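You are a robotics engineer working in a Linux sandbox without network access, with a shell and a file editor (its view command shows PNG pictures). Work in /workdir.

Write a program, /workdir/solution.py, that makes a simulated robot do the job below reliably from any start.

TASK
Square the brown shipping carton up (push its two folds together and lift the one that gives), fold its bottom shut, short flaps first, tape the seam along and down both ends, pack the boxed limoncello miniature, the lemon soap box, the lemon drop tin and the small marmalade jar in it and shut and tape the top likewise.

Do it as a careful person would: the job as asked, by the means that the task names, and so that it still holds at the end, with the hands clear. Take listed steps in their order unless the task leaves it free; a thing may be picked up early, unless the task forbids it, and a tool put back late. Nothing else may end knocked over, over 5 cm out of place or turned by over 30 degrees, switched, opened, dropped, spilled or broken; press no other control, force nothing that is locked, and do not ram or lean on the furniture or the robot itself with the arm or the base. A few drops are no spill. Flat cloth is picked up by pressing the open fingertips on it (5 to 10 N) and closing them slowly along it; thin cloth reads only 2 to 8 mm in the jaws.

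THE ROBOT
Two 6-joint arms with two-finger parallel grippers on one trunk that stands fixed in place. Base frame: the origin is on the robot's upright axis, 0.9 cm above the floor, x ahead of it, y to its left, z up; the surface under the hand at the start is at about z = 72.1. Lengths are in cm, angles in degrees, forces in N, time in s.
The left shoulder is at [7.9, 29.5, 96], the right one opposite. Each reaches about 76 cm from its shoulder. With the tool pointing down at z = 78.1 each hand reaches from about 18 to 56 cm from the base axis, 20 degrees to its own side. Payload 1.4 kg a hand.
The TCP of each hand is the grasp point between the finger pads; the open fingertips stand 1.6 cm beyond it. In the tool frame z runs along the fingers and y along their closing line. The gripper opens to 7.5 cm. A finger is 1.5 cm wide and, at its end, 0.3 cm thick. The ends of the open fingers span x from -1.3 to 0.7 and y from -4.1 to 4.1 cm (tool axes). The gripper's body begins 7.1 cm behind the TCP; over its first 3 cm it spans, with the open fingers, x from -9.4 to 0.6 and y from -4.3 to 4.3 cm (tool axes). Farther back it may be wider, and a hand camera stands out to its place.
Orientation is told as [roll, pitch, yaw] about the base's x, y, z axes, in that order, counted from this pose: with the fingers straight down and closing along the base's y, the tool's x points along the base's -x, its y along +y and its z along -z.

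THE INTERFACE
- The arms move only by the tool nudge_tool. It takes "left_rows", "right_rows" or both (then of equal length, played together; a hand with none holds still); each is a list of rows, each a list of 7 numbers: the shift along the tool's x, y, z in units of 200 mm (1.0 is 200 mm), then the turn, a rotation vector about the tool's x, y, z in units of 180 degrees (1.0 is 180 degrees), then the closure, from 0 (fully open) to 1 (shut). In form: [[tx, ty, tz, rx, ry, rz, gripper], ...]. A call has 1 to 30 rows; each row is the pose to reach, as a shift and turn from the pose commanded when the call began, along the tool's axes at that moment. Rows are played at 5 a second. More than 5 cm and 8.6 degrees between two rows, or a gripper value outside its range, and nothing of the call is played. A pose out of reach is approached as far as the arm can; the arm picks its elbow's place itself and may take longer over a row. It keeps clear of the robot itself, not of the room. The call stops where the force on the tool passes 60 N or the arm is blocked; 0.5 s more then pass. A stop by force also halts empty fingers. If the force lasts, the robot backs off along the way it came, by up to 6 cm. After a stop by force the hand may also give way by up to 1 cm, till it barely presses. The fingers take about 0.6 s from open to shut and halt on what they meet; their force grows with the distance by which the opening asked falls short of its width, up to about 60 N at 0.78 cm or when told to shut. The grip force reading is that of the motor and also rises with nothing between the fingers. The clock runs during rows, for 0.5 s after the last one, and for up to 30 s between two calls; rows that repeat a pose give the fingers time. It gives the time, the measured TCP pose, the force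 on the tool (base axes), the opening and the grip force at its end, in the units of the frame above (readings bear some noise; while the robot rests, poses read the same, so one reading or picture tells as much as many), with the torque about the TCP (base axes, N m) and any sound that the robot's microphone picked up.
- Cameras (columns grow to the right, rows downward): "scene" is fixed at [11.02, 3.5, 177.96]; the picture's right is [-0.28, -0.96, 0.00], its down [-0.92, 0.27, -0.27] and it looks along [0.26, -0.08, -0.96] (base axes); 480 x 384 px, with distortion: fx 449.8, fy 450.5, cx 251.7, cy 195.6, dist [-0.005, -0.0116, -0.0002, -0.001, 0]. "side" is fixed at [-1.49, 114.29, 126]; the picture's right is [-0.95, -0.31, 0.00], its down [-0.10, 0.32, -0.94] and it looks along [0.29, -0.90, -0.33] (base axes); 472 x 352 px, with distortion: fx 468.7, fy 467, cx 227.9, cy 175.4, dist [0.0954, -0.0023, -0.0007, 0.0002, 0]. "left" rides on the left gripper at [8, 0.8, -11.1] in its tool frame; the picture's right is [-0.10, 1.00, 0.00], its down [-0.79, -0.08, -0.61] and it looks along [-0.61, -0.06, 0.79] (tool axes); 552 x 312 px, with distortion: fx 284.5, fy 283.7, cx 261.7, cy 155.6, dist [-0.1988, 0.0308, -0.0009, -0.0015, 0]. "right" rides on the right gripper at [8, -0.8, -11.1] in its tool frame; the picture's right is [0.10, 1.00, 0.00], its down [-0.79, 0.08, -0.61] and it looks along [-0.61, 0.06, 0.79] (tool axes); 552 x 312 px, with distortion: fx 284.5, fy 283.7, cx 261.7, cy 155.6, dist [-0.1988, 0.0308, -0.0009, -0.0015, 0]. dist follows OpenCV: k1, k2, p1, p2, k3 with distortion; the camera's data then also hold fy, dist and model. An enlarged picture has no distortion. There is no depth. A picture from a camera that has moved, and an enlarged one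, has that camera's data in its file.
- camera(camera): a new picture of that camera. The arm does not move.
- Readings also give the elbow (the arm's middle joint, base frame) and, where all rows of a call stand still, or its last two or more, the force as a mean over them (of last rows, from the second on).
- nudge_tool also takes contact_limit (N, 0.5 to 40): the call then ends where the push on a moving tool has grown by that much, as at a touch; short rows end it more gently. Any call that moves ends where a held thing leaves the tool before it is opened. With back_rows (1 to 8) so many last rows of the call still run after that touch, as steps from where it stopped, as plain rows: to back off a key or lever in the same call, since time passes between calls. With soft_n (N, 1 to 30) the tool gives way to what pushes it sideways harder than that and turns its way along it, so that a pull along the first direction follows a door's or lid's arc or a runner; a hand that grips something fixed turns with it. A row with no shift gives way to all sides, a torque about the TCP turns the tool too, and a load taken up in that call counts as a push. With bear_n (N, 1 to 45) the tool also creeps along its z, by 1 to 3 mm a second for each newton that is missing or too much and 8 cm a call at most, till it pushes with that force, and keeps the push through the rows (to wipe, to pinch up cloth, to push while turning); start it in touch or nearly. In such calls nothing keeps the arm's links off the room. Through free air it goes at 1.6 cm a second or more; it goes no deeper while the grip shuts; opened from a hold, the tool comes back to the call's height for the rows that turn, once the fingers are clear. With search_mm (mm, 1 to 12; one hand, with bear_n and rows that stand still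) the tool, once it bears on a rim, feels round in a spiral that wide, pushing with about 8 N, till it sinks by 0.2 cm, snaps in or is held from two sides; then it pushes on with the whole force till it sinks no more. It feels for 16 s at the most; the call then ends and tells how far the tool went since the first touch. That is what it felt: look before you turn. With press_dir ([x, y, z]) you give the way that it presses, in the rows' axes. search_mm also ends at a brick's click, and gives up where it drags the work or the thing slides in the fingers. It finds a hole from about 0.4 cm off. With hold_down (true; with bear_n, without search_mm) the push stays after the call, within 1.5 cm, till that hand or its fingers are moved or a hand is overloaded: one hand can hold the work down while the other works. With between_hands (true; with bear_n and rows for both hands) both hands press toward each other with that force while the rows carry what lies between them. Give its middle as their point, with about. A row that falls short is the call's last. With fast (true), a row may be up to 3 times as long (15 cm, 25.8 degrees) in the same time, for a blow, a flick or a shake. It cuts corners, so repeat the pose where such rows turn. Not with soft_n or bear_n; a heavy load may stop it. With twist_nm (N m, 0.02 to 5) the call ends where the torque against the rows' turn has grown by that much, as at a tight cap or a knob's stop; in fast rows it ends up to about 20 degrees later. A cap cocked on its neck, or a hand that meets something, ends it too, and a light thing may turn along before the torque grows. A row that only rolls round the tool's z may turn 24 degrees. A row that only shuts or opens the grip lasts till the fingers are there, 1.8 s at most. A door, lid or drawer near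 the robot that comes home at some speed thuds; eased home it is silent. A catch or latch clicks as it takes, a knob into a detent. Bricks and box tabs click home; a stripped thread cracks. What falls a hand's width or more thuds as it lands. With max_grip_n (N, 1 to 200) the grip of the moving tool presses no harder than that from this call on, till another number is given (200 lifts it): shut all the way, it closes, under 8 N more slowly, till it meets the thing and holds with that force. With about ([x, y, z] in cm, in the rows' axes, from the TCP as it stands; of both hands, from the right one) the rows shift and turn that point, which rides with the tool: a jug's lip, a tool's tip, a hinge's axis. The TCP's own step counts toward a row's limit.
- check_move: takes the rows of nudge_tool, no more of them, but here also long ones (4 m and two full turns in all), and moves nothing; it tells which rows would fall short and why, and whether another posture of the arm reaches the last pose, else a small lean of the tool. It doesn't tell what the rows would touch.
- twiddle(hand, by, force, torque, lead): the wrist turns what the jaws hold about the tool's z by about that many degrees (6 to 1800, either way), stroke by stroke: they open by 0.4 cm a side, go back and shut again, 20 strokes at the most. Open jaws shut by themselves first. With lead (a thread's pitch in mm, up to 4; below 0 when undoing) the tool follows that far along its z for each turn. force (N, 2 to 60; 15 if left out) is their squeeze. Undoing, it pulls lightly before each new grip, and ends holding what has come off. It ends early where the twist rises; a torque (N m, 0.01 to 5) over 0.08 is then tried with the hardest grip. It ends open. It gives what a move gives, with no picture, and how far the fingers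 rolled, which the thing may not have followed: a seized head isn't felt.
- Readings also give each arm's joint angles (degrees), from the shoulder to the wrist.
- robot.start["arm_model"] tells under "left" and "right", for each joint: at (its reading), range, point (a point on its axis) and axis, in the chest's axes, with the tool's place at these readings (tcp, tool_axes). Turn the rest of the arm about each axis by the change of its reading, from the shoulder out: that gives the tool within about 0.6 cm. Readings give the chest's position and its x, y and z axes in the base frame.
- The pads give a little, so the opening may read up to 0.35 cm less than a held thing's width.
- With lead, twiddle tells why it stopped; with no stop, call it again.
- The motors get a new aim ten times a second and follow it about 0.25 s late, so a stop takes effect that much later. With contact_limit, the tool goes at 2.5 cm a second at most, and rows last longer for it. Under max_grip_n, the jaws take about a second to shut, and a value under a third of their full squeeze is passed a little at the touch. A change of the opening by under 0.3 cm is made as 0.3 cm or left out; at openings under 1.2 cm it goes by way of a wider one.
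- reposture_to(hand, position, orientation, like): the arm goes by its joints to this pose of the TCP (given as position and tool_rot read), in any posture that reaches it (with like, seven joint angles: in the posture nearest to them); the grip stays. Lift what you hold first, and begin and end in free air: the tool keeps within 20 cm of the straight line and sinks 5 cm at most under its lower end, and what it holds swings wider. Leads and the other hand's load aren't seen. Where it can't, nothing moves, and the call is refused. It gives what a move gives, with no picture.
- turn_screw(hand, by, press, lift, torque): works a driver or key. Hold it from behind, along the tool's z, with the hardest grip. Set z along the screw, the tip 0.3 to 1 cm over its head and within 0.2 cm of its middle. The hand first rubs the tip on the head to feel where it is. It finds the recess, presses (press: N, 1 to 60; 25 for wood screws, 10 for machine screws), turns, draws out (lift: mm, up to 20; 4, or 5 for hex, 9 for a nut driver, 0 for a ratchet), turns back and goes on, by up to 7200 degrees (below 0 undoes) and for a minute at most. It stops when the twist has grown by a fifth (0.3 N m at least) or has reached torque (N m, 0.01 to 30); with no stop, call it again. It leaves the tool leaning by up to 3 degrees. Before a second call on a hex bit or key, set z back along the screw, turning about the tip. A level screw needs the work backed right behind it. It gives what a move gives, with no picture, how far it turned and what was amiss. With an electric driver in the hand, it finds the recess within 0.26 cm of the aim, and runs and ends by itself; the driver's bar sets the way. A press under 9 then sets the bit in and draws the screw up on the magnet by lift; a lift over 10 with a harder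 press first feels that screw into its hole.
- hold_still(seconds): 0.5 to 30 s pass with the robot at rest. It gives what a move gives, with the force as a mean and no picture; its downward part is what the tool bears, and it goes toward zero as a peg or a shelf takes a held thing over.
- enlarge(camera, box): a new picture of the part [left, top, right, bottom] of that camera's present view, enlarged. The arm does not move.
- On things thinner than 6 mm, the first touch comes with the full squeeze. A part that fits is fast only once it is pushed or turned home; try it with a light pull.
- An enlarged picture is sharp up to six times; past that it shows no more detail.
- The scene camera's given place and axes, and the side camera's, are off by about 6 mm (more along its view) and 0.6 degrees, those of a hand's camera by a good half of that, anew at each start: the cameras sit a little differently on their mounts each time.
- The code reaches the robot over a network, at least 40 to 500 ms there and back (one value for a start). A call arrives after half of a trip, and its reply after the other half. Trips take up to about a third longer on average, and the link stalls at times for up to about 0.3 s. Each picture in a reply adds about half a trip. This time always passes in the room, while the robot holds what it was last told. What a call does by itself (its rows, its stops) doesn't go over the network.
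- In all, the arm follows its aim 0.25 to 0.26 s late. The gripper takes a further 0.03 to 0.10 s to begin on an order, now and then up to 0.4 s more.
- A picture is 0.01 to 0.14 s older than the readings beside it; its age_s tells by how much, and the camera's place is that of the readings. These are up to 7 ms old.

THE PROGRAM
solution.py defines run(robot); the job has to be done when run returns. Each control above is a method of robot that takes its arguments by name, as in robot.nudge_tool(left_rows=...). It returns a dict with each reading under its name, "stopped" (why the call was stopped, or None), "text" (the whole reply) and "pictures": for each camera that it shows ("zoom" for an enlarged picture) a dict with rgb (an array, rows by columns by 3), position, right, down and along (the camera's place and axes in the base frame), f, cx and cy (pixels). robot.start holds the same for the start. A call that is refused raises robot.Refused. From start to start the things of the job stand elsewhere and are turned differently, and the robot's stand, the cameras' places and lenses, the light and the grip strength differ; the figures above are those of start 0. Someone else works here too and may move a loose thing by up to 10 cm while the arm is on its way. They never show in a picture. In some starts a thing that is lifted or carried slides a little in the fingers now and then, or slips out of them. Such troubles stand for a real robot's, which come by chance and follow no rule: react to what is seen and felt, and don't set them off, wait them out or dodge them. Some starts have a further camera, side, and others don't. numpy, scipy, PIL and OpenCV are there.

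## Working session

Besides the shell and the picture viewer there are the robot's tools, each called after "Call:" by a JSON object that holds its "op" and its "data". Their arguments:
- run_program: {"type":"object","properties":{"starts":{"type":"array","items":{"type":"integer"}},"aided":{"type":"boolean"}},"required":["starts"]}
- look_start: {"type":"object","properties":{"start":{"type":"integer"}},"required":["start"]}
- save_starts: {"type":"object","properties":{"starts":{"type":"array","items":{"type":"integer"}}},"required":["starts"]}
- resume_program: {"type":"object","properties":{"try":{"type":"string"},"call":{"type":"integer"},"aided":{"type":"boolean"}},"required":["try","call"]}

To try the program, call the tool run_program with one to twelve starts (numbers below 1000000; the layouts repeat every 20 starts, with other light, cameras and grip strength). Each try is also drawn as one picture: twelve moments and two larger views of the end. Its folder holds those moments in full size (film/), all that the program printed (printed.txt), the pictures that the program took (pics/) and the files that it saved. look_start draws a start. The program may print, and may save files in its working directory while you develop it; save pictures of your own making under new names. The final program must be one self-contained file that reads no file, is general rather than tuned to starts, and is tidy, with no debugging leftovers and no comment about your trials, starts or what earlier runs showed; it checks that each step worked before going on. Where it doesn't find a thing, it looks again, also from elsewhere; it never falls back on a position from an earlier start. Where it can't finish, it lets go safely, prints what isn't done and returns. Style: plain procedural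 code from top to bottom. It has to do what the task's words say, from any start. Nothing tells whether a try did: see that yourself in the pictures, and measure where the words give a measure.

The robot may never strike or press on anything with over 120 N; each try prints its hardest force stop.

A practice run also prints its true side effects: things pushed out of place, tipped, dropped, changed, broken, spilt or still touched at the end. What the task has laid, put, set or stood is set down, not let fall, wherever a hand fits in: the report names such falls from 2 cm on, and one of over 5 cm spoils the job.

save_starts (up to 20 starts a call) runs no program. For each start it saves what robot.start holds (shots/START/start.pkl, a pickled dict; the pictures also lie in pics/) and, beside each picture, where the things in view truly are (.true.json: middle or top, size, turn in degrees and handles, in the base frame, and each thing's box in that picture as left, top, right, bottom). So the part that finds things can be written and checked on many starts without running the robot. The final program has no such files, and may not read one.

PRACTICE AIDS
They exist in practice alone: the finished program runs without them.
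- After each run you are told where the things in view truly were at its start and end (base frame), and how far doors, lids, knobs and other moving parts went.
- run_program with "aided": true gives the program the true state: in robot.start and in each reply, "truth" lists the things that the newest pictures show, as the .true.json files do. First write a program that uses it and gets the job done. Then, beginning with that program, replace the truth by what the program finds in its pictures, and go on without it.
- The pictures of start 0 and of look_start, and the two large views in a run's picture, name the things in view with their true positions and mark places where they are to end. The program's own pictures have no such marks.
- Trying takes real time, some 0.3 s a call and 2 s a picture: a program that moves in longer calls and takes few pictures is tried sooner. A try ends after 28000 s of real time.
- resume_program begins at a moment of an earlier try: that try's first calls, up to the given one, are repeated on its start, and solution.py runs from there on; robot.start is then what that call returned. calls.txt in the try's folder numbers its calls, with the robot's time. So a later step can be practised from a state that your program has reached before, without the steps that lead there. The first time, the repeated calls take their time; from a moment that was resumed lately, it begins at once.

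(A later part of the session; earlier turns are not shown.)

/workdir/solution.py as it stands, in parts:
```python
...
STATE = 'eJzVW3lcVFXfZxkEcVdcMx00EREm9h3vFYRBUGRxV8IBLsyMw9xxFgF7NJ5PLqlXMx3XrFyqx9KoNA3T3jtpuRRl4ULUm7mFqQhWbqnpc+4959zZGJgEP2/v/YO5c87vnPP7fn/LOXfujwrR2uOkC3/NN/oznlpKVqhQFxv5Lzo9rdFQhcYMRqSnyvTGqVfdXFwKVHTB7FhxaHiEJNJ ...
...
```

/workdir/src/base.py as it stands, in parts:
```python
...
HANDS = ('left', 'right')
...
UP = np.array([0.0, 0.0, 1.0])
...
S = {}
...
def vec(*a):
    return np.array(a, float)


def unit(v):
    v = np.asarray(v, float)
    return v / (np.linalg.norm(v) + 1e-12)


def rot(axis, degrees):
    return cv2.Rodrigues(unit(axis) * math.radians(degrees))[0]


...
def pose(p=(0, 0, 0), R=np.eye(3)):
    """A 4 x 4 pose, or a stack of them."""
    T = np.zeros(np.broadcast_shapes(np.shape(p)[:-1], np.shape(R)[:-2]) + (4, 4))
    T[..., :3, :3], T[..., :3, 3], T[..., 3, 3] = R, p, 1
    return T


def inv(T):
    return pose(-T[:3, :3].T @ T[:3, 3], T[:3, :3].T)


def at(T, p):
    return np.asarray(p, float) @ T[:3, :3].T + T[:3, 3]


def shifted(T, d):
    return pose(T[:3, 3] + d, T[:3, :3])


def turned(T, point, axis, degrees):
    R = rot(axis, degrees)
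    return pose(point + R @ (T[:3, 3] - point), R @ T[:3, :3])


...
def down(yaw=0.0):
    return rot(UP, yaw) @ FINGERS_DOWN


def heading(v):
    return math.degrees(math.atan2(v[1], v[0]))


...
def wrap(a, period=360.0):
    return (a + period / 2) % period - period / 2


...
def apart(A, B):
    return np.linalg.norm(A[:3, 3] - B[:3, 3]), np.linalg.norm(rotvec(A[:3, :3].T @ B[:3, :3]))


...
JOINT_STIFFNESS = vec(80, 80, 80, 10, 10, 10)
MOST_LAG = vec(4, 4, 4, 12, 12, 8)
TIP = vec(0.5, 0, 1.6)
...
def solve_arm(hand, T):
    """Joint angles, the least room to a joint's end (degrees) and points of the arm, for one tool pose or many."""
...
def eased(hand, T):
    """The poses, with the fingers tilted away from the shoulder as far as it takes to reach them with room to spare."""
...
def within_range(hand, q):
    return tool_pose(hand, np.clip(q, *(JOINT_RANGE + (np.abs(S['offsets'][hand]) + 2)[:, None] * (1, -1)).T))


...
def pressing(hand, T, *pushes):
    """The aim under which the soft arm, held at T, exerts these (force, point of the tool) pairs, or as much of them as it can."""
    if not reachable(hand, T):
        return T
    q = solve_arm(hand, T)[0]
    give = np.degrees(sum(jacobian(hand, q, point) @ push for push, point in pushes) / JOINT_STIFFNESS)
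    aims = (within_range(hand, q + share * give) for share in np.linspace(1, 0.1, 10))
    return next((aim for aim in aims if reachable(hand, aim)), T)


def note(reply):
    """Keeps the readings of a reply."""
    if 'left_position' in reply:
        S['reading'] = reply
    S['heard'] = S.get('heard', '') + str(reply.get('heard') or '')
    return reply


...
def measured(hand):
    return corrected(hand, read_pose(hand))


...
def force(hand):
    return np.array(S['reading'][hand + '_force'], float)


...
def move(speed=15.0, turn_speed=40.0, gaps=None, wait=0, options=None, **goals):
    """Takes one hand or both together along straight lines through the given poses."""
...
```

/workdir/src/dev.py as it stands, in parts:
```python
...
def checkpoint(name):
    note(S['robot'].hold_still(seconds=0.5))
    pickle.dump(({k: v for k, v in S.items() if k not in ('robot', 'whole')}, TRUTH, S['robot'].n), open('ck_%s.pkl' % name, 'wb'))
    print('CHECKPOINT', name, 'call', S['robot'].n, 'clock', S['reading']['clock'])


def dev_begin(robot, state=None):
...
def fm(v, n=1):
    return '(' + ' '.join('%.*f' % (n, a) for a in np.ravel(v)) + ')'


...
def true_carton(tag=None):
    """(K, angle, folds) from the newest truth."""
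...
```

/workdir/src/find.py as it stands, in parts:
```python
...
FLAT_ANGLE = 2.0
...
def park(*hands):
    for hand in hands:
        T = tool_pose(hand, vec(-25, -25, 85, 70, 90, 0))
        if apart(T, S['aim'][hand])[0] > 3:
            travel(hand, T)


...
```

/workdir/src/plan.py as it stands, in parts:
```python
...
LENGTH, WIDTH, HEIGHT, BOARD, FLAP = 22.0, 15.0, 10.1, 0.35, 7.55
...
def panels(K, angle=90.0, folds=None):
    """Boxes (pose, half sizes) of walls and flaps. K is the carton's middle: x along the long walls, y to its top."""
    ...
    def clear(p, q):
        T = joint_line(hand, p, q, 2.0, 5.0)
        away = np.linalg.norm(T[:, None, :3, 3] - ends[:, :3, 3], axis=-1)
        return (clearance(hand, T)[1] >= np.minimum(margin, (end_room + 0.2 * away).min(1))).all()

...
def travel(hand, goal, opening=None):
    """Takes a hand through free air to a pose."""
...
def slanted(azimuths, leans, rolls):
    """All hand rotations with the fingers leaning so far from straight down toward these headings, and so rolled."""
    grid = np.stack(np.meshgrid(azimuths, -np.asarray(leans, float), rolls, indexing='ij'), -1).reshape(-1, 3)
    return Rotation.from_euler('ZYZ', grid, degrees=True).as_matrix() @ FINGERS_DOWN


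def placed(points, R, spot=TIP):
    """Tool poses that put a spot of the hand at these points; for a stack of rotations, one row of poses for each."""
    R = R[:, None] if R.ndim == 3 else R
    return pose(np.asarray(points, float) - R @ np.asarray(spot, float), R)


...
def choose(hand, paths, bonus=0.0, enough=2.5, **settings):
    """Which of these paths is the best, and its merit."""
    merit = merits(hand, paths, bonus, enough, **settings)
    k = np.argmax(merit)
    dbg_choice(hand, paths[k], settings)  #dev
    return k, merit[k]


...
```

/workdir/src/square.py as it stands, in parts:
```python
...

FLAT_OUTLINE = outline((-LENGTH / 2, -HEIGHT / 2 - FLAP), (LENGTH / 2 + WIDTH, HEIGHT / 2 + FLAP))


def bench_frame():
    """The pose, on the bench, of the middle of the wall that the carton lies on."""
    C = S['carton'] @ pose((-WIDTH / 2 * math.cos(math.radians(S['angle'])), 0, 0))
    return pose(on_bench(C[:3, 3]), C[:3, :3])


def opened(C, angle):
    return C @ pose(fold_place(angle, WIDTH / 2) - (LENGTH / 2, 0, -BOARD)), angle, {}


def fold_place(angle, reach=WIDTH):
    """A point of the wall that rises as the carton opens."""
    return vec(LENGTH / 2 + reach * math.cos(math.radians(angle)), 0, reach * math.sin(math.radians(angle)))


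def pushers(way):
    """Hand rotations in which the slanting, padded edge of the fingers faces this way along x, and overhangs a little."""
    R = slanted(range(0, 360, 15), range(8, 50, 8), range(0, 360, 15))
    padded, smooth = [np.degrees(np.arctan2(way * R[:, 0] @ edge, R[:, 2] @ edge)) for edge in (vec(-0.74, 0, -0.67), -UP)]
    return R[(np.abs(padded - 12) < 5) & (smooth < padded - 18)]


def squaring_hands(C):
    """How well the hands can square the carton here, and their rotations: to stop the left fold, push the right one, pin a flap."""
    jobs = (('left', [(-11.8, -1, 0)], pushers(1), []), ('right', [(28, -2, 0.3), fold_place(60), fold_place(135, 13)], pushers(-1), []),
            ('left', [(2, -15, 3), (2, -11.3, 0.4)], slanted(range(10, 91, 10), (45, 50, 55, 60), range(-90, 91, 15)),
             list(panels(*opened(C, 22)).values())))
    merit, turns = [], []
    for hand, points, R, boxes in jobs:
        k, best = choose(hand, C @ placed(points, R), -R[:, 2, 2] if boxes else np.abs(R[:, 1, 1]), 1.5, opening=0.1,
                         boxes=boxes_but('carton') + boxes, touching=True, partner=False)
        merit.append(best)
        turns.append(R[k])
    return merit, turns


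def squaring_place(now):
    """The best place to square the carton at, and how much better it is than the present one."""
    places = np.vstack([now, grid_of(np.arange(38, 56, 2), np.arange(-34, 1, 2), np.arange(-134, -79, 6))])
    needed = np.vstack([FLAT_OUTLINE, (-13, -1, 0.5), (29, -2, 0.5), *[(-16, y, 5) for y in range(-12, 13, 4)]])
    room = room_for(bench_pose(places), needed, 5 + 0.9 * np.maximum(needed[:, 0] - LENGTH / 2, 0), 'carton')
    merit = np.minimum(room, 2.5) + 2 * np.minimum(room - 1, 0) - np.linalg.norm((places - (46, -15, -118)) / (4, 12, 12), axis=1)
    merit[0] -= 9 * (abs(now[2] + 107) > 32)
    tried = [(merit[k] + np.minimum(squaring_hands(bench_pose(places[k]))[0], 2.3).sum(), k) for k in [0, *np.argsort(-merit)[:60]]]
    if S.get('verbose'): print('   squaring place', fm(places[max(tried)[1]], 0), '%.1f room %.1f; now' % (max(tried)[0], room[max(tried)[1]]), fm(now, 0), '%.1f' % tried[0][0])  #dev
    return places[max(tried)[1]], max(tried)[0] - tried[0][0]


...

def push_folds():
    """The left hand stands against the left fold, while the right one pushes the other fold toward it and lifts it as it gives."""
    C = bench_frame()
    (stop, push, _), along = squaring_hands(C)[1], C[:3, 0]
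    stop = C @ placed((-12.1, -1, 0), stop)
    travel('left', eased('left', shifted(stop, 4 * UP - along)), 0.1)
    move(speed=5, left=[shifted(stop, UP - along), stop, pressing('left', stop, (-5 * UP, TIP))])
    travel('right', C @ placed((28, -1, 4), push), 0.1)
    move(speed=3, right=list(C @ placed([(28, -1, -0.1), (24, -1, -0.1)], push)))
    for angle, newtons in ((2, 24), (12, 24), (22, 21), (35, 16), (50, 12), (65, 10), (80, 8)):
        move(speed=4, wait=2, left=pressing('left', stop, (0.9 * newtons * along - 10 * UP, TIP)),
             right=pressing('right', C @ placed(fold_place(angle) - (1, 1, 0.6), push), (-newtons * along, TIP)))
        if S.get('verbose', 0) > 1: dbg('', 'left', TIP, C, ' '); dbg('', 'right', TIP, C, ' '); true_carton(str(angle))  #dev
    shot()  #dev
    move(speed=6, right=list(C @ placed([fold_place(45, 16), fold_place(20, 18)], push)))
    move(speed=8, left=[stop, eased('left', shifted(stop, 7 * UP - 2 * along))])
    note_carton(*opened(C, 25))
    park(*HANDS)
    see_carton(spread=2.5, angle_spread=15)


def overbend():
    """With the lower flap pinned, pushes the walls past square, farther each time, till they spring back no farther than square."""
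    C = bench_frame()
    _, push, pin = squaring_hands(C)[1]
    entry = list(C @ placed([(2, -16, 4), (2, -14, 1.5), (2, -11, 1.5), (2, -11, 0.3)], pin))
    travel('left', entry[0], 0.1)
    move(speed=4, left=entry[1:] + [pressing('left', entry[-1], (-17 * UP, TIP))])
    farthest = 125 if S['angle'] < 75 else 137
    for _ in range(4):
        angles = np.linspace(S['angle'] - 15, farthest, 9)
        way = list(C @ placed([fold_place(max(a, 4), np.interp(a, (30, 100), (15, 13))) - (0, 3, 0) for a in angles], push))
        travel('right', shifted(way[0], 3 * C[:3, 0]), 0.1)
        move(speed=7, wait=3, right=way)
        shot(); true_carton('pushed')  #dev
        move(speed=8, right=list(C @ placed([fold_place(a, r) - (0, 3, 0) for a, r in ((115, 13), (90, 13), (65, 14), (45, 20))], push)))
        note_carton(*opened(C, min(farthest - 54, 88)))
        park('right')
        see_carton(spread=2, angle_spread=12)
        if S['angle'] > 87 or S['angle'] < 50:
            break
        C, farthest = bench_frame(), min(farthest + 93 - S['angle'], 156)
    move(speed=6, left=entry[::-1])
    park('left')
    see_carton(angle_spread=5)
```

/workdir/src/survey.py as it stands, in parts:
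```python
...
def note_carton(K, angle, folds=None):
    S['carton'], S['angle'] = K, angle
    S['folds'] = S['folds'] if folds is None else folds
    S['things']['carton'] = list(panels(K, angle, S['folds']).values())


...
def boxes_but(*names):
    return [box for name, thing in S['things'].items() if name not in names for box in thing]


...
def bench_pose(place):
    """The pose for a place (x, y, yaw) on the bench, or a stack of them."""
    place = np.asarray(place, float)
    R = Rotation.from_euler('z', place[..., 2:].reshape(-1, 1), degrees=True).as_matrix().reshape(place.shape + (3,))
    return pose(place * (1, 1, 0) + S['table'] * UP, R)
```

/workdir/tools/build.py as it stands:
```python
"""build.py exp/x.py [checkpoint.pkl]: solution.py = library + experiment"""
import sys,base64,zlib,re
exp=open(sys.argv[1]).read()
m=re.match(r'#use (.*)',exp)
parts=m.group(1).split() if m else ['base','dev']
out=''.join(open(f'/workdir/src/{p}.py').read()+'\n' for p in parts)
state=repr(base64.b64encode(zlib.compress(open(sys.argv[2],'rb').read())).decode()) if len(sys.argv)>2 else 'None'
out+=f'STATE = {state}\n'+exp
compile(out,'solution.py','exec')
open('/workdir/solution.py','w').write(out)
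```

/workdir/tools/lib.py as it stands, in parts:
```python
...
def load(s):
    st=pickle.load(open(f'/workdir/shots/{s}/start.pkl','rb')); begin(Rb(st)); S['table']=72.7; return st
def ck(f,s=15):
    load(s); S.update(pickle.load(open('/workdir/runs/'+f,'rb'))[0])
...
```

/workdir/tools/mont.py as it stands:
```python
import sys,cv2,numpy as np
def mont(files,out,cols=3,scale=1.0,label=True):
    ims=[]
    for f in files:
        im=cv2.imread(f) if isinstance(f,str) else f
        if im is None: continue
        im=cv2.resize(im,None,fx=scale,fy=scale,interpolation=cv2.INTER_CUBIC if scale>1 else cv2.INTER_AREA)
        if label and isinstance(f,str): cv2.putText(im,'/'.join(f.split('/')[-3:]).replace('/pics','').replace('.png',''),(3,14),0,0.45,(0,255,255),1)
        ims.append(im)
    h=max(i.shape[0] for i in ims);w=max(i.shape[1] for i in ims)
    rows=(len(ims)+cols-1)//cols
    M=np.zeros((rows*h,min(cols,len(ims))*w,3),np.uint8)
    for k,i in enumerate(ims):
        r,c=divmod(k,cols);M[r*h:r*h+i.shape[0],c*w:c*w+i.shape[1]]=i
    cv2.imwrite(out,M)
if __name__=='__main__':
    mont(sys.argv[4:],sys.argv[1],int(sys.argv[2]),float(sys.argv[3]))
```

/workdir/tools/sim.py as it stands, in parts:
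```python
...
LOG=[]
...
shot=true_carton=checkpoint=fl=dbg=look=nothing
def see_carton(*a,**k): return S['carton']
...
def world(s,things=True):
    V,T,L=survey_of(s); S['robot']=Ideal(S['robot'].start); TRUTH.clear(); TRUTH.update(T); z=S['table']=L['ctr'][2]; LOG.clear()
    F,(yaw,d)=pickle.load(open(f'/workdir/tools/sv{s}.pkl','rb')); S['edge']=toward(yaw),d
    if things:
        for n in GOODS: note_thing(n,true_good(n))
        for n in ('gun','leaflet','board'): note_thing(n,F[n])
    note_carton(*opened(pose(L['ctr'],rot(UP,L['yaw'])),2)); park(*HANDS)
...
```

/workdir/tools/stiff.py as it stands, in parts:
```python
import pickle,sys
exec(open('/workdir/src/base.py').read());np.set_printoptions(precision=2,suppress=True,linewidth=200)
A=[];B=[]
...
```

Call:
{"op": "resume_program", "data": {"try": "070_start9", "call": 95, "aided": true}}

```text
start 9: the program ran to its end; ended at 321 s after 35 calls; force stops 0; side effects: none; picture: runs/072_start9/film.png
truly, at the start (base frame, cm): boxed limoncello miniature middle [40.3, 16.9, 74.7], turned -107.0 degrees; brown shipping carton inside top [27.4, -15.9, 79.9], turned -11.0 degrees; lemon soap box middle [31.9, 20.0, 74.3], turned -107.0 degrees; lemon drop tin middle [52.3, 17.7, 74.4], turned -110.0 degrees; small marmalade jar middle [48.9, 8.5, 75.0], turned -110.0 degrees; terracotta tile middle [38.5, 60.7, 72.5], turned -95.0 degrees; brown shipping carton left wall middle [24.9, -10.9, 72.9], turned to 2.0 degrees (shut 90.0, open 0.0); brown shipping carton left top flap middle [26.5, -2.6, 72.9], turned to 0.0 degrees (shut 90.0, open 0.0); brown shipping carton left bottom flap middle [23.2, -19.2, 72.9], turned to 0.0 degrees (shut 90.0, open 0.0); brown shipping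 carton front top flap middle [30.0, -2.9, 72.2], turned to 0.0 degrees (shut 90.0, open 0.0); brown shipping carton front bottom flap middle [26.6, -20.3, 72.2], turned to 0.0 degrees (shut 90.0, open 0.0); brown shipping carton back wall middle [43.0, -14.5, 73.1], turned to 178.0 degrees (shut 90.0, open 0.0); brown shipping carton back top flap middle [44.7, -5.8, 73.1], turned to 0.0 degrees (shut 90.0, open 0.0); folded blue t-shirt middle [57.8, 58.2, 77.2], turned -95.0 degrees; brown shipping carton back bottom flap middle [41.3, -23.2, 73.1], turned to 0.0 degrees (shut 90.0, open 0.0); folded blue t-shirt middle [57.9, 57.7, 75.1], turned -93.0 degrees
truly, at the end (base frame, cm): brown shipping carton middle [44.1, -13.1, 72.2], turned -110.0 degrees; boxed limoncello miniature middle [40.3, 16.9, 74.7], turned -107.0 degrees; brown shipping carton inside top [39.9, -11.6, 79.9], turned -110.0 degrees; lemon soap box middle [31.9, 20.0, 74.3], turned -107.0 degrees; lemon drop tin middle [52.3, 17.7, 74.4], turned -110.0 degrees; small marmalade jar middle [48.9, 8.5, 75.0], turned -110.0 degrees; blue tape gun middle [34.3, -49.9, 74.9], turned 20.0 degrees; brown shipping carton right wall middle [37.7, -30.5, 72.5], turned to 2.0 degrees (shut 90.0, open 0.0); brown shipping carton left wall middle [45.3, -9.8, 72.9], turned to 2.0 degrees (shut 90.0, open 0.0); brown shipping carton right bottom flap middle [29.7, -27.5, 72.5], turned to -0.1 degrees (shut 90.0, open 0.0); brown shipping carton back wall middle [38.9, -27.2, 73.1], turned to 178.0 degrees (shut 90.0, open 0.0); brown shipping carton left bottom flap middle [37.3, -6.9, 72.9], turned to 0.2 degrees (shut 90.0, open 0.0); brown shipping carton left top flap middle [53.3, -12.7, 72.8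], turned to 0.3 degrees (shut 90.0, open 0.0); brown shipping carton back bottom flap middle [30.6, -24.1, 73.1], turned to 0.5 degrees (shut 90.0, open 0.0); brown shipping carton back top flap middle [47.2, -30.2, 73.1], turned to 0.5 degrees (shut 90.0, open 0.0); brown shipping carton front bottom flap middle [35.7, -10.0, 72.2], turned to 0.1 degrees (shut 90.0, open 0.0)
truly, parts that move: brown shipping carton left wall turns from 90 (shut) to 0 (open) degrees: 2 at the start, 2 to 5.3 on the way, 2 at the end; brown shipping carton left top flap turns from 90 (shut) to 0 (open) degrees: 0 at the start, 0 to 0.3 on the way, 0.3 at the end; brown shipping carton left bottom flap turns from 90 (shut) to 0 (open) degrees: 0 at the start, 0 to 0.4 on the way, 0.2 at the end; brown shipping carton front top flap turns from 90 (shut) to 0 (open) degrees: 0 at the start, 0 to 0.1 on the way, 0.1 at the end; brown shipping carton front bottom flap turns from 90 (shut) to 0 (open) degrees: 0 at the start, 0 to 0.2 on the way, 0.1 at the end; brown shipping carton back wall turns from 90 (shut) to 0 (open) degrees: 178 at the start, 174.7 to 178 on the way, 178 at the end; brown shipping carton back top flap turns from 90 (shut) to 0 (open) degrees: 0 at the start, 0 to 0.5 on the way, 0.5 at the end; brown shipping carton back bottom flap turns from 90 (shut) to 0 (open) degrees: 0 at the start, 0 to 0.5 on the way, 0.5 at the end
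TRIAL 5 5 0 up (-0.16 -0.11 -0.98) (-0.35 0.02 -0.94): 10/7 z-0.1 0.3:2.0 | 11/9 z-0.1 0.7:2.0 | 16/12 z-0.1 0.8:2.0 | 16/16 z0.0 1.0:2.0 | 19/19 z0.0 1.1:2.0 | 19/20 z0.1 1.2:2.0 | 
TRIAL 15 5 0 up (-0.13 -0.28 -0.95) (-0.35 0.02 -0.94): 11/5 z-0.1 0.3:2.0 | 13/9 z-0.1 0.9:2.0 | 16/12 z-0.0 1.0:2.0 | 18/15 z0.0 1.0:2.0 | 21/18 z0.0 1.1:5.3 | 
no pose right 15 15
TRIAL 25 5 0 up (-0.24 -0.38 -0.89) (-0.27 0.04 -0.96): 10/6 z-0.0 0.3:2.0 | 13/10 z-0.0 0.9:2.0 | 17/13 z0.0 0.9:2.0 | 18/14 z0.0 0.9:2.0 | 21/18 z0.1 0.9:2.0 | 24/21 z0.1 0.9:2.0 | 
no pose right 25 15
no pose right 25 25
```

```bash
cd /workdir; cat > /tmp/a.py <<'EOF'
exec(open('/workdir/tools/lib.py').read())
ck('070_start9/ck_placed.pkl',9)
for d,ns in (('071',(101,102,103)),('072',(105,115,126))):
  prev=None
  for n,r,a in pickle.load(open(f'runs/{d}_start9/log.pkl','rb')):
    if n in ns:
        note(r if n!=103 else prev); print(n,' | '.join(fm(solve_arm(h,measured(h))[0],0)+fm(solve_arm(h,a[h])[0]-solve_arm(h,measured(h))[0],0)+fm(apart(a[h],measured(h)))+fm(force(h),0) for h in HANDS))
    prev=r
import glob
# largest lags ever seen without a stop
best=np.zeros(8)
for f in glob.glob('runs/0[2-7]*/log.pkl'):
    try: L=pickle.load(open(f,'rb'))
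    except Exception: continue
    for n,r,a in L:
        if r.get('stopped'): print(f,n,r['stopped']); continue
        note(r)
        for h in HANDS: best=np.maximum(best,np.r_[np.abs(solve_arm(h,a[h])[0]-solve_arm(h,measured(h))[0]),apart(a[h],measured(h))])
print(best)
EOF
python /tmp/a.py
```

```text
101 (32 68 58 53 55 -96)(5 1 0 -6 -12 -1)(8.2 14.7)(5 15 5) | (-23 25 147 -16 64 -58)(5 0 1 3 -23 3)(9.6 25.3)(-6 -19 -1)
102 (32 68 58 52 55 -96)(7 1 -0 -7 -16 -2)(10.8 20.1)(8 20 8) | (-22 25 146 -17 63 -58)(6 0 1 5 -27 3)(11.6 30.4)(-7 -22 0)
103 (32 68 58 52 55 -96)(8 1 -0 -8 -21 -2)(13.5 25.7)(8 20 8) | (-22 25 146 -17 63 -58)(7 0 1 5 -32 4)(13.6 36.1)(-7 -22 0)
105 (35 71 49 49 87 27)(8 1 -0 -11 -22 6)(14.2 25.7)(15 15 5) | (-15 26 137 -5 83 -5)(5 -0 0 -0 -22 5)(9.5 24.2)(-6 -20 0)
115 (31 70 54 45 78 23)(6 1 1 -7 -16 5)(10.2 17.8)(4 18 6) | (-15 25 139 -5 83 -5)(3 -0 -0 -1 -15 3)(6.4 16.5)(-5 -14 -0)
126 (30 69 56 41 67 1)(6 2 0 -5 -15 4)(9.7 16.6)(5 18 7) | (-15 27 134 3 83 -4)(3 -0 -0 -2 -15 3)(6.5 16.5)(-5 -13 -1)
runs/062_start15/log.pkl 443 stopped in row 6 (left hand): the held thing left the tool; the commanded pose is now the measured one
runs/065_start15/log.pkl 633 stopped in row 6 (right hand): the held thing left the tool; the commanded pose is now the measured one
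runs/071_start9/log.pkl 103 stopped in row 6 (right hand): the arm was blocked; the commanded pose is now the measured one
runs/040_start15/log.pkl 174 stopped in row 4 (right hand): the held thing left the tool; the commanded pose is now the measured one
[ 8.38 12.62  8.11 19.61 26.87  9.04 21.88 38.05]
```

```bash
cd /workdir; python - <<'EOF'
import re
s=open('src/square.py').read()
a=s.index('def pushers(way):'); b=s.index('def squaring_place(now):')
s=s[:a]+'''def pushers(way):
    """Hand rotations in which the flank of the closed fingers stands upright and faces this way along x."""
    return np.array([rot((1, 0, 0), spin) @ rot((0, -way, 0), TAPER) @ down(yaw) for spin in range(-30, 51, 5) for yaw in (90, -90)])


def rocked(T, C, degrees):
    return turned(T, at(T, TIP), C[:3, 1], degrees)


def squaring_hands(C):
    """How well the hands can square the carton here, and their rotations: to stop the left fold, push the right one, pin a flap."""
    jobs = (('left', [(-13, -1, 0), (-11.5, -1, 0), (-11.5, -1, 0)], (0, -ROCK, ROCK), pushers(1), []),
            ('right', [(27.8, -1, 0), (26, -1, 1), (26, -1, 1), fold_place(60), fold_place(135, 13)], (0, -ROCK, ROCK, 0, 0), pushers(-1), []),
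            ('left', PIN_WAY, (0,), slanted(range(10, 91, 10), (35, 45, 50, 55), range(-90, 91, 15)), list(panels(*opened(C, 25)).values())))
    merit, turns = [], []
    for hand, points, rocks, R, boxes in jobs:
        rocks = np.array([rot((0, 1, 0), a) for a in rocks])
        k, best = choose(hand, C @ placed(points, rocks @ R[:, None]), -R[:, 2, 2] if boxes else -np.abs(R[:, 2, 0] + 0.3), 1.5, opening=0.1,
                         boxes=boxes_but('carton') + boxes, touching=True, partner=False)
        merit.append(best)
        turns.append(R[k])
    return merit, turns


'''+s[b:]
s=s.replace("HEIGHT / 2 + FLAP))\n","HEIGHT / 2 + FLAP))\nTAPER, ROCK = 15, 8\nPIN_WAY = [(2, -15.5, 3), (2, -14, 1.5), (2, -11, 1.5), (2, -11, 0.3)]\n",1)
s=s.replace("[0], 2.3).sum()","[0], 2).sum()")
a=s.index('def push_folds():'); b=s.index('def overbend():')
s=s[:a]+'''def tip_distance():
    return np.linalg.norm(at(measured('left'), TIP) - at(measured('right'), TIP))


def push_folds(newtons):
    """The hands push the two folds together, rocking till they bear evenly on them, and the right one lifts its fold as it gives."""
    C = bench_frame()
    (stop, push, _), along = squaring_hands(C)[1], C[:3, 0]
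    stop, start = C @ placed((-11.7, -1, 0), stop), C @ placed((27.8, -1, 0), push)
    travel('left', eased('left', shifted(stop, 4 * UP - 1.5 * along)), 0.1)
    move(speed=5, left=[shifted(stop, UP - 1.5 * along), shifted(stop, -1.5 * along), pressing('left', stop, (-3 * UP, TIP))])
    travel('right', eased('right', shifted(start, 4 * UP)), 0.1)
    move(speed=3, right=[start, shifted(start, -4 * along)])

    def squeeze(share, angle, left=0, right=0):
        T = C @ placed(fold_place(angle) - (0.3, 1, 0.5), push)
        toward_stop = unit(at(stop, TIP) - at(T, TIP)) * share * newtons
        move(speed=4, turn_speed=10, wait=2, left=pressing('left', rocked(stop, C, left), (-toward_stop * (1, 1, 0) - 7 * UP, TIP)),
             right=pressing('right', rocked(T, C, right), (toward_stop, TIP)))
        if S.get('verbose', 0) > 1: print('%d,%d,%d %.0f/%.0f d%.1f:%.1f' % (angle, left, right, -force('left') @ along, force('right') @ along, tip_distance(), true_carton()[1]), end=' | ')  #dev

    squeeze(0.4, FLAT_ANGLE)
    for left, right in ((0, 0), (1, 0), (-1, 0), (-1, 0.5), (1, 0.5), (1, -0.5), (-1, -0.5), (0, -1), (0, 1), (0, 0)):
        squeeze(1, 8, ROCK * left, ROCK * right)
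    flat = tip_distance()
    squeeze(1, 22)
    squeeze(1, 38)
    gave = tip_distance() < flat - 0.9
    for share, angle in ((0.85, 52), (0.7, 66), (0.6, 78), (0.5, 86)) if gave else ((0.6, 20), (0.4, FLAT_ANGLE)):
        squeeze(share, angle)
    shot()  #dev
    move(speed=6, right=list(C @ placed([fold_place(65, 15), fold_place(40, 16), fold_place(20, 17.5)], push)) if gave else start,
         left=pressing('left', stop, (-3 * UP, TIP)))
    move(speed=8, left=[stop, eased('left', shifted(stop, 6 * UP - 2 * along))], right=eased('right', shifted(S['aim']['right'], 3 * UP)))
    note_carton(*opened(C, 30 if gave else FLAT_ANGLE))
    park(*HANDS)
    see_carton(spread=2.5, angle_spread=15)


'''+s[b:]
s=s.replace("entry = list(C @ placed([(2, -16, 4), (2, -14, 1.5), (2, -11, 1.5), (2, -11, 0.3)], pin))","entry = list(C @ placed(PIN_WAY, pin))")
open('src/square.py','w').write(s)
s=open('src/base.py').read()
s=s.replace("""    aims = (within_range(hand, q + share * give) for share in np.linspace(1, 0.1, 10))""","""    aims = (within_range(hand, q + share * give) for share in np.linspace(1, 0.1, 10) * MOST_GIVE / max(MOST_GIVE, *np.abs(give)))""")
s=s.replace("MOST_LAG = vec(4, 4, 4, 12, 12, 8)","MOST_LAG, MOST_GIVE = vec(4, 4, 4, 12, 12, 8), 24")
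open('src/base.py','w').write(s)
EOF
cat > /tmp/a.py <<'EOF'
exec(open('/workdir/tools/lib.py').read()); exec(open('/workdir/tools/sim.py').read())
for s in range(20):
    world(s); C=bench_frame(); now=vec(*C[:2, 3], wrap(heading(C[:3, 0]) + 110) - 110)
    g,gain=squaring_place(now); LOG.clear(); m,R=squaring_hands(bench_pose(g))
    print(s,fm(now,0),fm(g,0),'%.1f'%gain,fm(m),' '.join('%.1f/%.0f'%l[2:] for l in LOG),fm([r[2,0] for r in R[:2]],2))
EOF
python /tmp/a.py
```

```text
0 (35 -9 -103) (46 -12 -110) 10.9 (1.9 1.9 1.9) 2.4/31 3.6/44 1.0/37 (-0.34 -0.26)
1 (42 -38 -108) (46 -32 -110) 414.9 (0.5 2.0 2.0) 0.8/6 4.1/45 1.0/31 (-0.71 -0.34)
2 (35 -30 -95) (44 -30 -116) 14.1 (1.2 2.0 1.5) 1.9/8 5.1/52 0.7/15 (-0.64 -0.34)
3 (37 -18 -74) (46 -18 -116) 21.0 (1.5 1.8 2.2) 1.4/15 1.9/48 1.2/54 (-0.42 -0.17)
4 (44 -10 -69) (46 -14 -116) 13.1 (1.9 1.8 2.3) 4.5/29 1.9/43 1.3/44 (-0.42 -0.17)
5 (37 -19 -70) (46 -14 -104) 22.7 (1.9 1.0 1.8) 3.1/32 0.8/45 0.7/60 (-0.34 -0.17)
6 (39 -16 -81) (46 -20 -116) 11.5 (1.6 1.8 2.1) 2.4/32 2.2/47 1.1/58 (-0.57 -0.17)
7 (44 -1 -75) (46 -14 -116) 13.1 (1.9 1.8 2.3) 4.5/29 1.9/43 1.3/44 (-0.42 -0.17)
8 (31 -10 -13) (46 -12 -110) 463.4 (2.0 1.9 2.0) 4.6/31 2.4/38 1.0/38 (-0.34 -0.34)
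9 (28 -12 -11) (46 -12 -92) 850.6 (1.8 1.7 1.2) 1.8/52 1.5/30 0.4/40 (-0.34 -0.09)
10 (49 -7 -31) (46 -14 -116) 425.4 (1.9 1.8 2.0) 4.5/29 1.9/43 1.0/39 (-0.42 -0.17)
11 (43 -16 -102) (46 -14 -116) 3.6 (1.9 1.8 2.1) 4.2/29 1.9/43 1.1/44 (-0.42 -0.17)
12 (25 -28 -126) (44 -30 -104) 29.6 (0.6 1.9 0.2) 0.8/6 2.8/39 0.2/35 (-0.57 -0.26)
13 (39 -28 -112) (44 -28 -98) 4.1 (1.5 1.7 -0.5) 2.7/18 1.8/49 0.0/42 (-0.57 -0.50)
14 (40 -18 -66) (46 -18 -116) 21.2 (1.6 1.8 2.3) 2.0/15 1.9/48 1.3/54 (-0.42 -0.17)
15 (50 -12 -96) (46 -14 -116) 1.6 (1.9 1.8 2.0) 4.5/29 1.9/43 1.0/38 (-0.42 -0.17)
16 (39 -19 -67) (44 -24 -122) 21.7 (1.3 1.6 2.0) 1.4/17 1.7/36 1.0/51 (-0.57 0.00)
17 (32 -7 14) (46 -4 -110) 847.7 (1.9 1.9 1.9) 3.3/41 3.6/36 0.8/30 (-0.26 -0.26)
18 (30 -20 -86) (44 -18 -92) 26.3 (1.8 1.7 0.1) 1.5/28 1.4/35 0.1/21 (-0.26 -0.17)
19 (40 -8 -61) (46 -14 -116) 19.5 (1.8 1.8 2.0) 3.2/16 1.9/43 1.1/29 (-0.34 -0.17)
```

```bash
cd /workdir; python - <<'EOF'
s=open('src/square.py').read()
a=s.index('def squaring_hands(C):'); b=s.index('def squaring_place(now):')
s=s[:a]+'''def squaring_hands(C):
    """How well the hands can square the carton here, and their rotations: to stop the left fold, push the right one, pin a flap."""
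    rocks, pins = np.array([rot((0, 1, 0), ROCK * k) for k in (0, -1, 1, 0, 0)]), slanted(range(0, 91, 10), (35, 45, 55), range(-105, 106, 15))
    jobs = (('left', placed([(-13, -1, 0), (-11.5, -1, 0), (-11.5, -1, 0)], rocks[:3] @ pushers(1)[:, None]), []),
            ('right', placed([(27.8, -1, 0), (26, -1, 1), (26, -1, 1), fold_place(60), fold_place(135, 13)], rocks @ pushers(-1)[:, None]), []),
            ('left', placed([PIN], pins) @ pose([(0, 0, -5), (0, 0, 0)]), list(panels(*opened(C, 28)).values())))
    merit, turns = [], []
    for hand, paths, boxes in jobs:
        k, best = choose(hand, C @ paths, -np.abs(paths[:, 0, 2, 0] + 0.3), 1.5, opening=0.1, boxes=boxes_but('carton') + boxes, touching=True, partner=False)
        merit.append(best)
        turns.append(paths[k, 0, :3, :3])
    return merit, turns


'''+s[b:]
s=s.replace("PIN_WAY = [(2, -15.5, 3), (2, -14, 1.5), (2, -11, 1.5), (2, -11, 0.3)]","PIN = vec(4, -10.8, 0.3)")
s=s.replace("entry = list(C @ placed(PIN_WAY, pin))","entry = list(C @ placed(PIN, pin) @ pose([(0, 0, -5), (0, 0, 0)]))")
s=s.replace("left=entry[1:] + [pressing(","left=[shifted(entry[1], 1.2 * UP), entry[1], pressing(")
open('src/square.py','w').write(s)
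EOF
python /tmp/a.py | awk '{print}' | cut -c1-90; cat > exp/s3.py <<'EOF'
#use base plan see spot find survey square handle tape close pack dev
def run(robot):
    robot=dev_begin(robot,STATE); S['verbose']=2
    push_folds(21); true_carton('pushed'); checkpoint('open')
    if S['angle']>15: overbend(); true_carton('square'); checkpoint('square')
EOF
python tools/build.py exp/s3.py runs/070_start9/ck_placed.pkl
```

```text
0 (35 -9 -103) (46 -12 -110) 9.9 (1.9 1.9 1.6) 2.4/31 3.6/44 1.4/50 (-0.34 -0.26)
1 (42 -38 -108) (44 -32 -116) 412.8 (0.5 2.0 1.8) 0.8/10 5.1/50 1.5/39 (-0.71 -0.34)
2 (35 -30 -95) (44 -30 -116) 10.1 (1.2 2.0 1.5) 1.9/8 5.1/52 1.2/38 (-0.64 -0.34)
3 (37 -18 -74) (46 -18 -116) 18.9 (1.5 1.8 1.8) 1.4/15 1.9/48 1.5/32 (-0.42 -0.17)
4 (44 -10 -69) (46 -14 -116) 13.1 (1.9 1.8 1.8) 4.5/29 1.9/43 1.5/30 (-0.42 -0.17)
5 (37 -19 -70) (46 -14 -104) 21.7 (1.9 1.0 1.5) 3.1/32 0.8/45 1.3/51 (-0.34 -0.17)
6 (39 -16 -81) (46 -20 -116) 8.3 (1.6 1.8 1.8) 2.4/32 2.2/47 1.5/33 (-0.57 -0.17)
7 (44 -1 -75) (46 -14 -116) 13.1 (1.9 1.8 1.8) 4.5/29 1.9/43 1.5/30 (-0.42 -0.17)
8 (31 -10 -13) (46 -12 -110) 458.4 (2.0 1.9 1.6) 4.6/31 2.4/38 1.4/50 (-0.34 -0.34)
9 (28 -12 -11) (44 -12 -110) 468.4 (1.6 1.1 1.3) 1.3/28 0.8/34 1.0/46 (-0.26 -0.34)
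10 (49 -7 -31) (46 -14 -116) 424.8 (1.9 1.8 1.8) 4.5/29 1.9/43 1.5/30 (-0.42 -0.17)
11 (43 -16 -102) (46 -14 -116) 2.2 (1.9 1.8 1.8) 4.2/29 1.9/43 1.5/30 (-0.42 -0.17)
12 (25 -28 -126) (44 -28 -98) 20.6 (1.5 1.9 1.1) 1.8/27 3.2/36 1.0/7 (-0.64 -0.26)
13 (39 -28 -112) (44 -28 -104) 3.2 (1.5 1.9 1.1) 1.6/26 2.3/49 0.9/20 (-0.64 -0.34)
14 (40 -18 -66) (46 -18 -116) 19.4 (1.6 1.8 1.8) 2.0/15 1.9/48 1.5/32 (-0.42 -0.17)
15 (50 -12 -96) (46 -14 -116) 1.6 (1.9 1.8 1.8) 4.5/29 1.9/43 1.5/30 (-0.42 -0.17)
16 (39 -19 -67) (44 -20 -116) 20.6 (1.6 1.6 1.4) 2.2/16 2.6/36 1.2/47 (-0.42 0.00)
17 (32 -7 14) (44 -4 -110) 452.7 (1.9 1.8 1.3) 3.2/52 1.6/32 1.0/29 (-0.26 -0.26)
18 (30 -20 -86) (44 -18 -92) 19.0 (1.8 1.7 1.3) 1.5/28 1.4/35 1.0/51 (-0.26 -0.17)
19 (40 -8 -61) (46 -14 -116) 16.3 (1.8 1.8 1.8) 3.2/16 1.9/43 1.5/30 (-0.34 -0.17)
```

Call:
{"op": "resume_program", "data": {"try": "070_start9", "call": 95, "aided": true}}

```text
start 9: the program crashed; ended at 310 s after 26 calls; force stops 0; side effects: none; picture: runs/073_start9/film.png
truly, at the start (base frame, cm): boxed limoncello miniature middle [40.3, 16.9, 74.7], turned -107.0 degrees; brown shipping carton inside top [27.4, -15.9, 79.9], turned -11.0 degrees; lemon soap box middle [31.9, 20.0, 74.3], turned -107.0 degrees; lemon drop tin middle [52.3, 17.7, 74.4], turned -110.0 degrees; small marmalade jar middle [48.9, 8.5, 75.0], turned -110.0 degrees; terracotta tile middle [38.5, 60.7, 72.5], turned -95.0 degrees; brown shipping carton left wall middle [24.9, -10.9, 72.9], turned to 2.0 degrees (shut 90.0, open 0.0); brown shipping carton left top flap middle [26.5, -2.6, 72.9], turned to 0.0 degrees (shut 90.0, open 0.0); brown shipping carton left bottom flap middle [23.2, -19.2, 72.9],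 turned to 0.0 degrees (shut 90.0, open 0.0); brown shipping carton front top flap middle [30.0, -2.9, 72.2], turned to 0.0 degrees (shut 90.0, open 0.0); brown shipping carton front bottom flap middle [26.6, -20.3, 72.2], turned to 0.0 degrees (shut 90.0, open 0.0); brown shipping carton back wall middle [43.0, -14.5, 73.1], turned to 178.0 degrees (shut 90.0, open 0.0); brown shipping carton back top flap middle [44.7, -5.8, 73.1], turned to 0.0 degrees (shut 90.0, open 0.0); folded blue t-shirt middle [57.8, 58.2, 77.2], turned -95.0 degrees; brown shipping carton back bottom flap middle [41.3, -23.2, 73.1], turned to 0.0 degrees (shut 90.0, open 0.0); folded blue t-shirt middle [57.9, 57.7, 75.1], turned -93.0 degrees
truly, at the end (base frame, cm): brown shipping carton middle [43.5, -16.5, 72.2], turned -106.0 degrees; boxed limoncello miniature middle [40.3, 16.9, 74.7], turned -107.0 degrees; brown shipping carton inside top [39.2, -15.3, 79.9], turned -106.0 degrees; lemon soap box middle [31.9, 20.0, 74.3], turned -107.0 degrees; lemon drop tin middle [52.3, 17.7, 74.4], turned -110.0 degrees; small marmalade jar middle [48.9, 8.5, 75.0], turned -110.0 degrees; brown shipping carton back bottom flap middle [31.9, -24.8, 82.6], turned to 0.5 degrees (shut 90.0, open 0.0); brown shipping carton back wall middle [40.5, -27.2, 82.6], turned to 138.0 degrees (shut 90.0, open 0.0); brown shipping carton right bottom flap middle [30.8, -30.2, 77.3], turned to -0.2 degrees (shut 90.0, open 0.0); brown shipping carton back top flap middle [49.1, -29.6, 82.6], turned to 0.5 degrees (shut 90.0, open 0.0); brown shipping carton right wall middle [39.0, -32.5, 77.3], turned to 42.0 degrees (shut 90.0, open 0.0)
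truly, parts that move: brown shipping carton left wall turns from 90 (shut) to 0 (open) degrees: 2 at the start, 2 to 96.5 on the way, 42 at the end; brown shipping carton left top flap turns from 90 (shut) to 0 (open) degrees: 0 at the start, 0 to 1.4 on the way, 1.4 at the end; brown shipping carton left bottom flap turns from 90 (shut) to 0 (open) degrees: 0 at the start, 0 to 0.4 on the way, 0.3 at the end; brown shipping carton front top flap turns from 90 (shut) to 0 (open) degrees: 0 at the start, 0 to 0.6 on the way, 0.6 at the end; brown shipping carton front bottom flap turns from 90 (shut) to 0 (open) degrees: 0 at the start, 0 to 0.2 on the way, 0.2 at the end; brown shipping carton back wall turns from 90 (shut) to 0 (open) degrees: 178 at the start, 83.5 to 178 on the way, 138 at the end; brown shipping carton back top flap turns from 90 (shut) to 0 (open) degrees: 0 at the start, 0 to 0.5 on the way, 0.5 at the end; brown shipping carton back bottom flap turns from 90 (shut) to 0 (open) degrees: 0 at the start, 0 to 0.5 on the way, 0.5 at the end
2,0,0 9/6 d36.7:2.0 | 8,0,0 21/18 d35.7:2.0 | 8,8,0 22/19 d35.7:2.0 | 8,-8,0 20/18 d35.8:2.0 | 8,-8,4 20/16 d35.8:2.0 | 8,8,4 21/17 d35.7:2.0 | 8,8,-4 22/19 d35.7:2.0 | 8,-8,-4 21/17 d35.7:2.0 | 8,0,-8 21/19 d35.7:6.4 | 8,0,8 21/11 d35.8:6.4 | 8,0,0 21/19 d35.7:6.7 | 22,0,0 21/20 d35.2:20.6 | 38,0,0 20/17 d33.6:41.8 | 52,0,0 9/7 d25.0:88.6 | 66,0,0 4/9 d25.3:88.1 | 78,0,0 5/11 d25.2:91.8 | 86,0,0 4/12 d25.1:96.5 | Traceback (most recent call last):
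  File "<frozen runpy>", line 203, in _run_module_as_main
  File "<frozen runpy>", line 88, in _run_code
  File "solution.py", line 1881, in run
    push_folds(21); true_carton('pushed'); checkpoint('open')
    ~~~~~~~~~~^^^^
  File "solution.py", line 1156, in push_folds
    see_carton(spread=2.5, angle_spread=15)
    ~~~~~~~~~~^^^^^^^^^^^^^^^^^^^^^^^^^^^^^
  File "solution.py", line 1211, in see_carton
    views = [look('scene', poses[0][:3, 3], 26)]
             ~~~~^^^^^^^^^^^^^^^^^^^^^^^^^^^^^^
  File "solution.py", line 576, in look
    whole = view_of(S['robot'].start['pictures']['scene'], 'scene') if 'whole' not in S else S['whole']
                    ~~~~~~~~~~~~~~~~~~~~~~~~~~~~^^^^^^^^^
KeyError: 'scene'
```

```bash
cd /workdir; python - <<'EOF'
s=open('src/dev.py').read()
s=s.replace("if k not in ('robot', 'whole')}","if k not in ('robot', 'whole')} | ({'whole': {k: v for k, v in S['whole'].items() if k not in ('warmth', 'light')} | {'rgb': np.zeros_like(S['whole']['rgb'])}} if 'whole' in S else {})")
open('src/dev.py','w').write(s)
EOF
grep -n "def look" -A22 src/see.py | head -40
cat > exp/q2.py <<'EOF'
#use base plan see spot find survey square handle tape close pack dev
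def scan(lk,rk,lefts,rights,forces):
    K,a,_=true_carton(); note_carton(K,a); C=bench_frame(); along=C[:3,0]; Rs={}
    for hand,way,k,p in (('left',1,lk,(-11.8,-1,0)),('right',-1,rk,(27,-1,0.3))):
        R=np.array([rot((1,0,0),spin) @ down(yaw) for spin in range(-20,46,5) for yaw in ((90,-90) if k=='side' else [90+90*way+d for d in (-45,-30,0,30,45)])])
        i,m=choose(hand, C @ placed([p], R), -2*np.abs(R[:,2,0]+0.3), 2, opening=0.1, boxes=boxes_but('carton'), touching=True, partner=False); Rs[hand]=R[i]
        print(hand,k,'%.1f'%m,fm(R[i][0],2),fm(R[i][2],2))
    stop, start = C @ placed((-11.7, -1, 0), Rs['left']), C @ placed((27.8, -1, 0), Rs['right'])
    travel('left', eased('left', shifted(stop, 4 * UP - 1.5 * along)), 0.1)
    move(speed=5, left=[shifted(stop, UP - 1.5 * along), shifted(stop, -1.5 * along), pressing('left', stop, (-3 * UP, TIP))])
    travel('right', eased('right', shifted(start, 4 * UP)), 0.1)
    move(speed=3, right=[start, shifted(start, -4 * along)])
    def sq(F,z,l,r):
        move(speed=5,turn_speed=15,wait=2,left=pressing('left',rocked(stop,C,-l),(F*along-7*UP,TIP)),right=pressing('right',rocked(C@placed((25,-1,z),Rs['right']),C,r),(-F*along,TIP)))
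        return true_carton()[1]
    sq(8,0,lefts[0],rights[0])
    for F in forces:
        for r in rights:
            out=[]
            for l in lefts:
                a=sq(F,1.3,l,r); out.append('%.1f'%a); f=(-force('left')@along,force('right')@along)
                if a>2.15: sq(7,0,l,r); sq(7,0,l,r)
            print(F,'right',r,out,fm(f,0),'z %.1f'%at(inv(C)@measured('right'),TIP)[2])
            if f[1]<4: break
        if f[1]<4: break
    sq(3,0,lefts[0],rights[0]); move(speed=5,left=[stop,shifted(stop,4*UP-along)],right=[start,shifted(start,4*UP)])
def run(robot):
    robot=dev_begin(robot,STATE); S['verbose']=1
    scan('side','side',(8,11,14,17,20),(-3,2,6,10),(14,17))
    scan('side','smooth',(11,14,17),(-8,-4,0,4),(14,17))
EOF
python tools/build.py exp/q2.py runs/070_start9/ck_placed.pkl
```

```text
65:def look(camera='scene', middle=None, radius=26.0):
66-    """A new view; of the scene camera, enlarged round a point if one is given."""
67-    if middle is None:
68-        return view_of(S['robot'].camera(camera=camera)['pictures'][camera], camera)
69-    whole = view_of(S['robot'].start['pictures']['scene'], 'scene') if 'whole' not in S else S['whole']
70-    pixel, depth = project(whole, middle)
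71-    size = vec(*whole['rgb'].shape[1::-1])
72-    half = size * min(0.5, whole['focal'][0] * radius / depth / size.min())
73-    pixel = np.clip(pixel, half, size - half)
74-    box = [int(v) for v in np.r_[pixel - half, pixel + half]]
75-    return view_of(S['robot'].enlarge(camera='scene', box=box)['pictures']['zoom'], 'scene')
76-
77-
78-MAP_CELL = 0.5
79-MAP = np.stack(np.meshgrid(np.arange(-5, 105, MAP_CELL), np.arange(-105, 65, MAP_CELL), 0.0, indexing='ij'), -1)[:, :, 0]
80-
81-
82-def from_above(view, image, height, outside=0):
83-    """An image of the view laid on the map, as if all that it shows lay at this height."""
84-    return sample(image, project(view, MAP + UP * height)[0], outside)
85-
86-
87-def sum_over(image, kernel):
```

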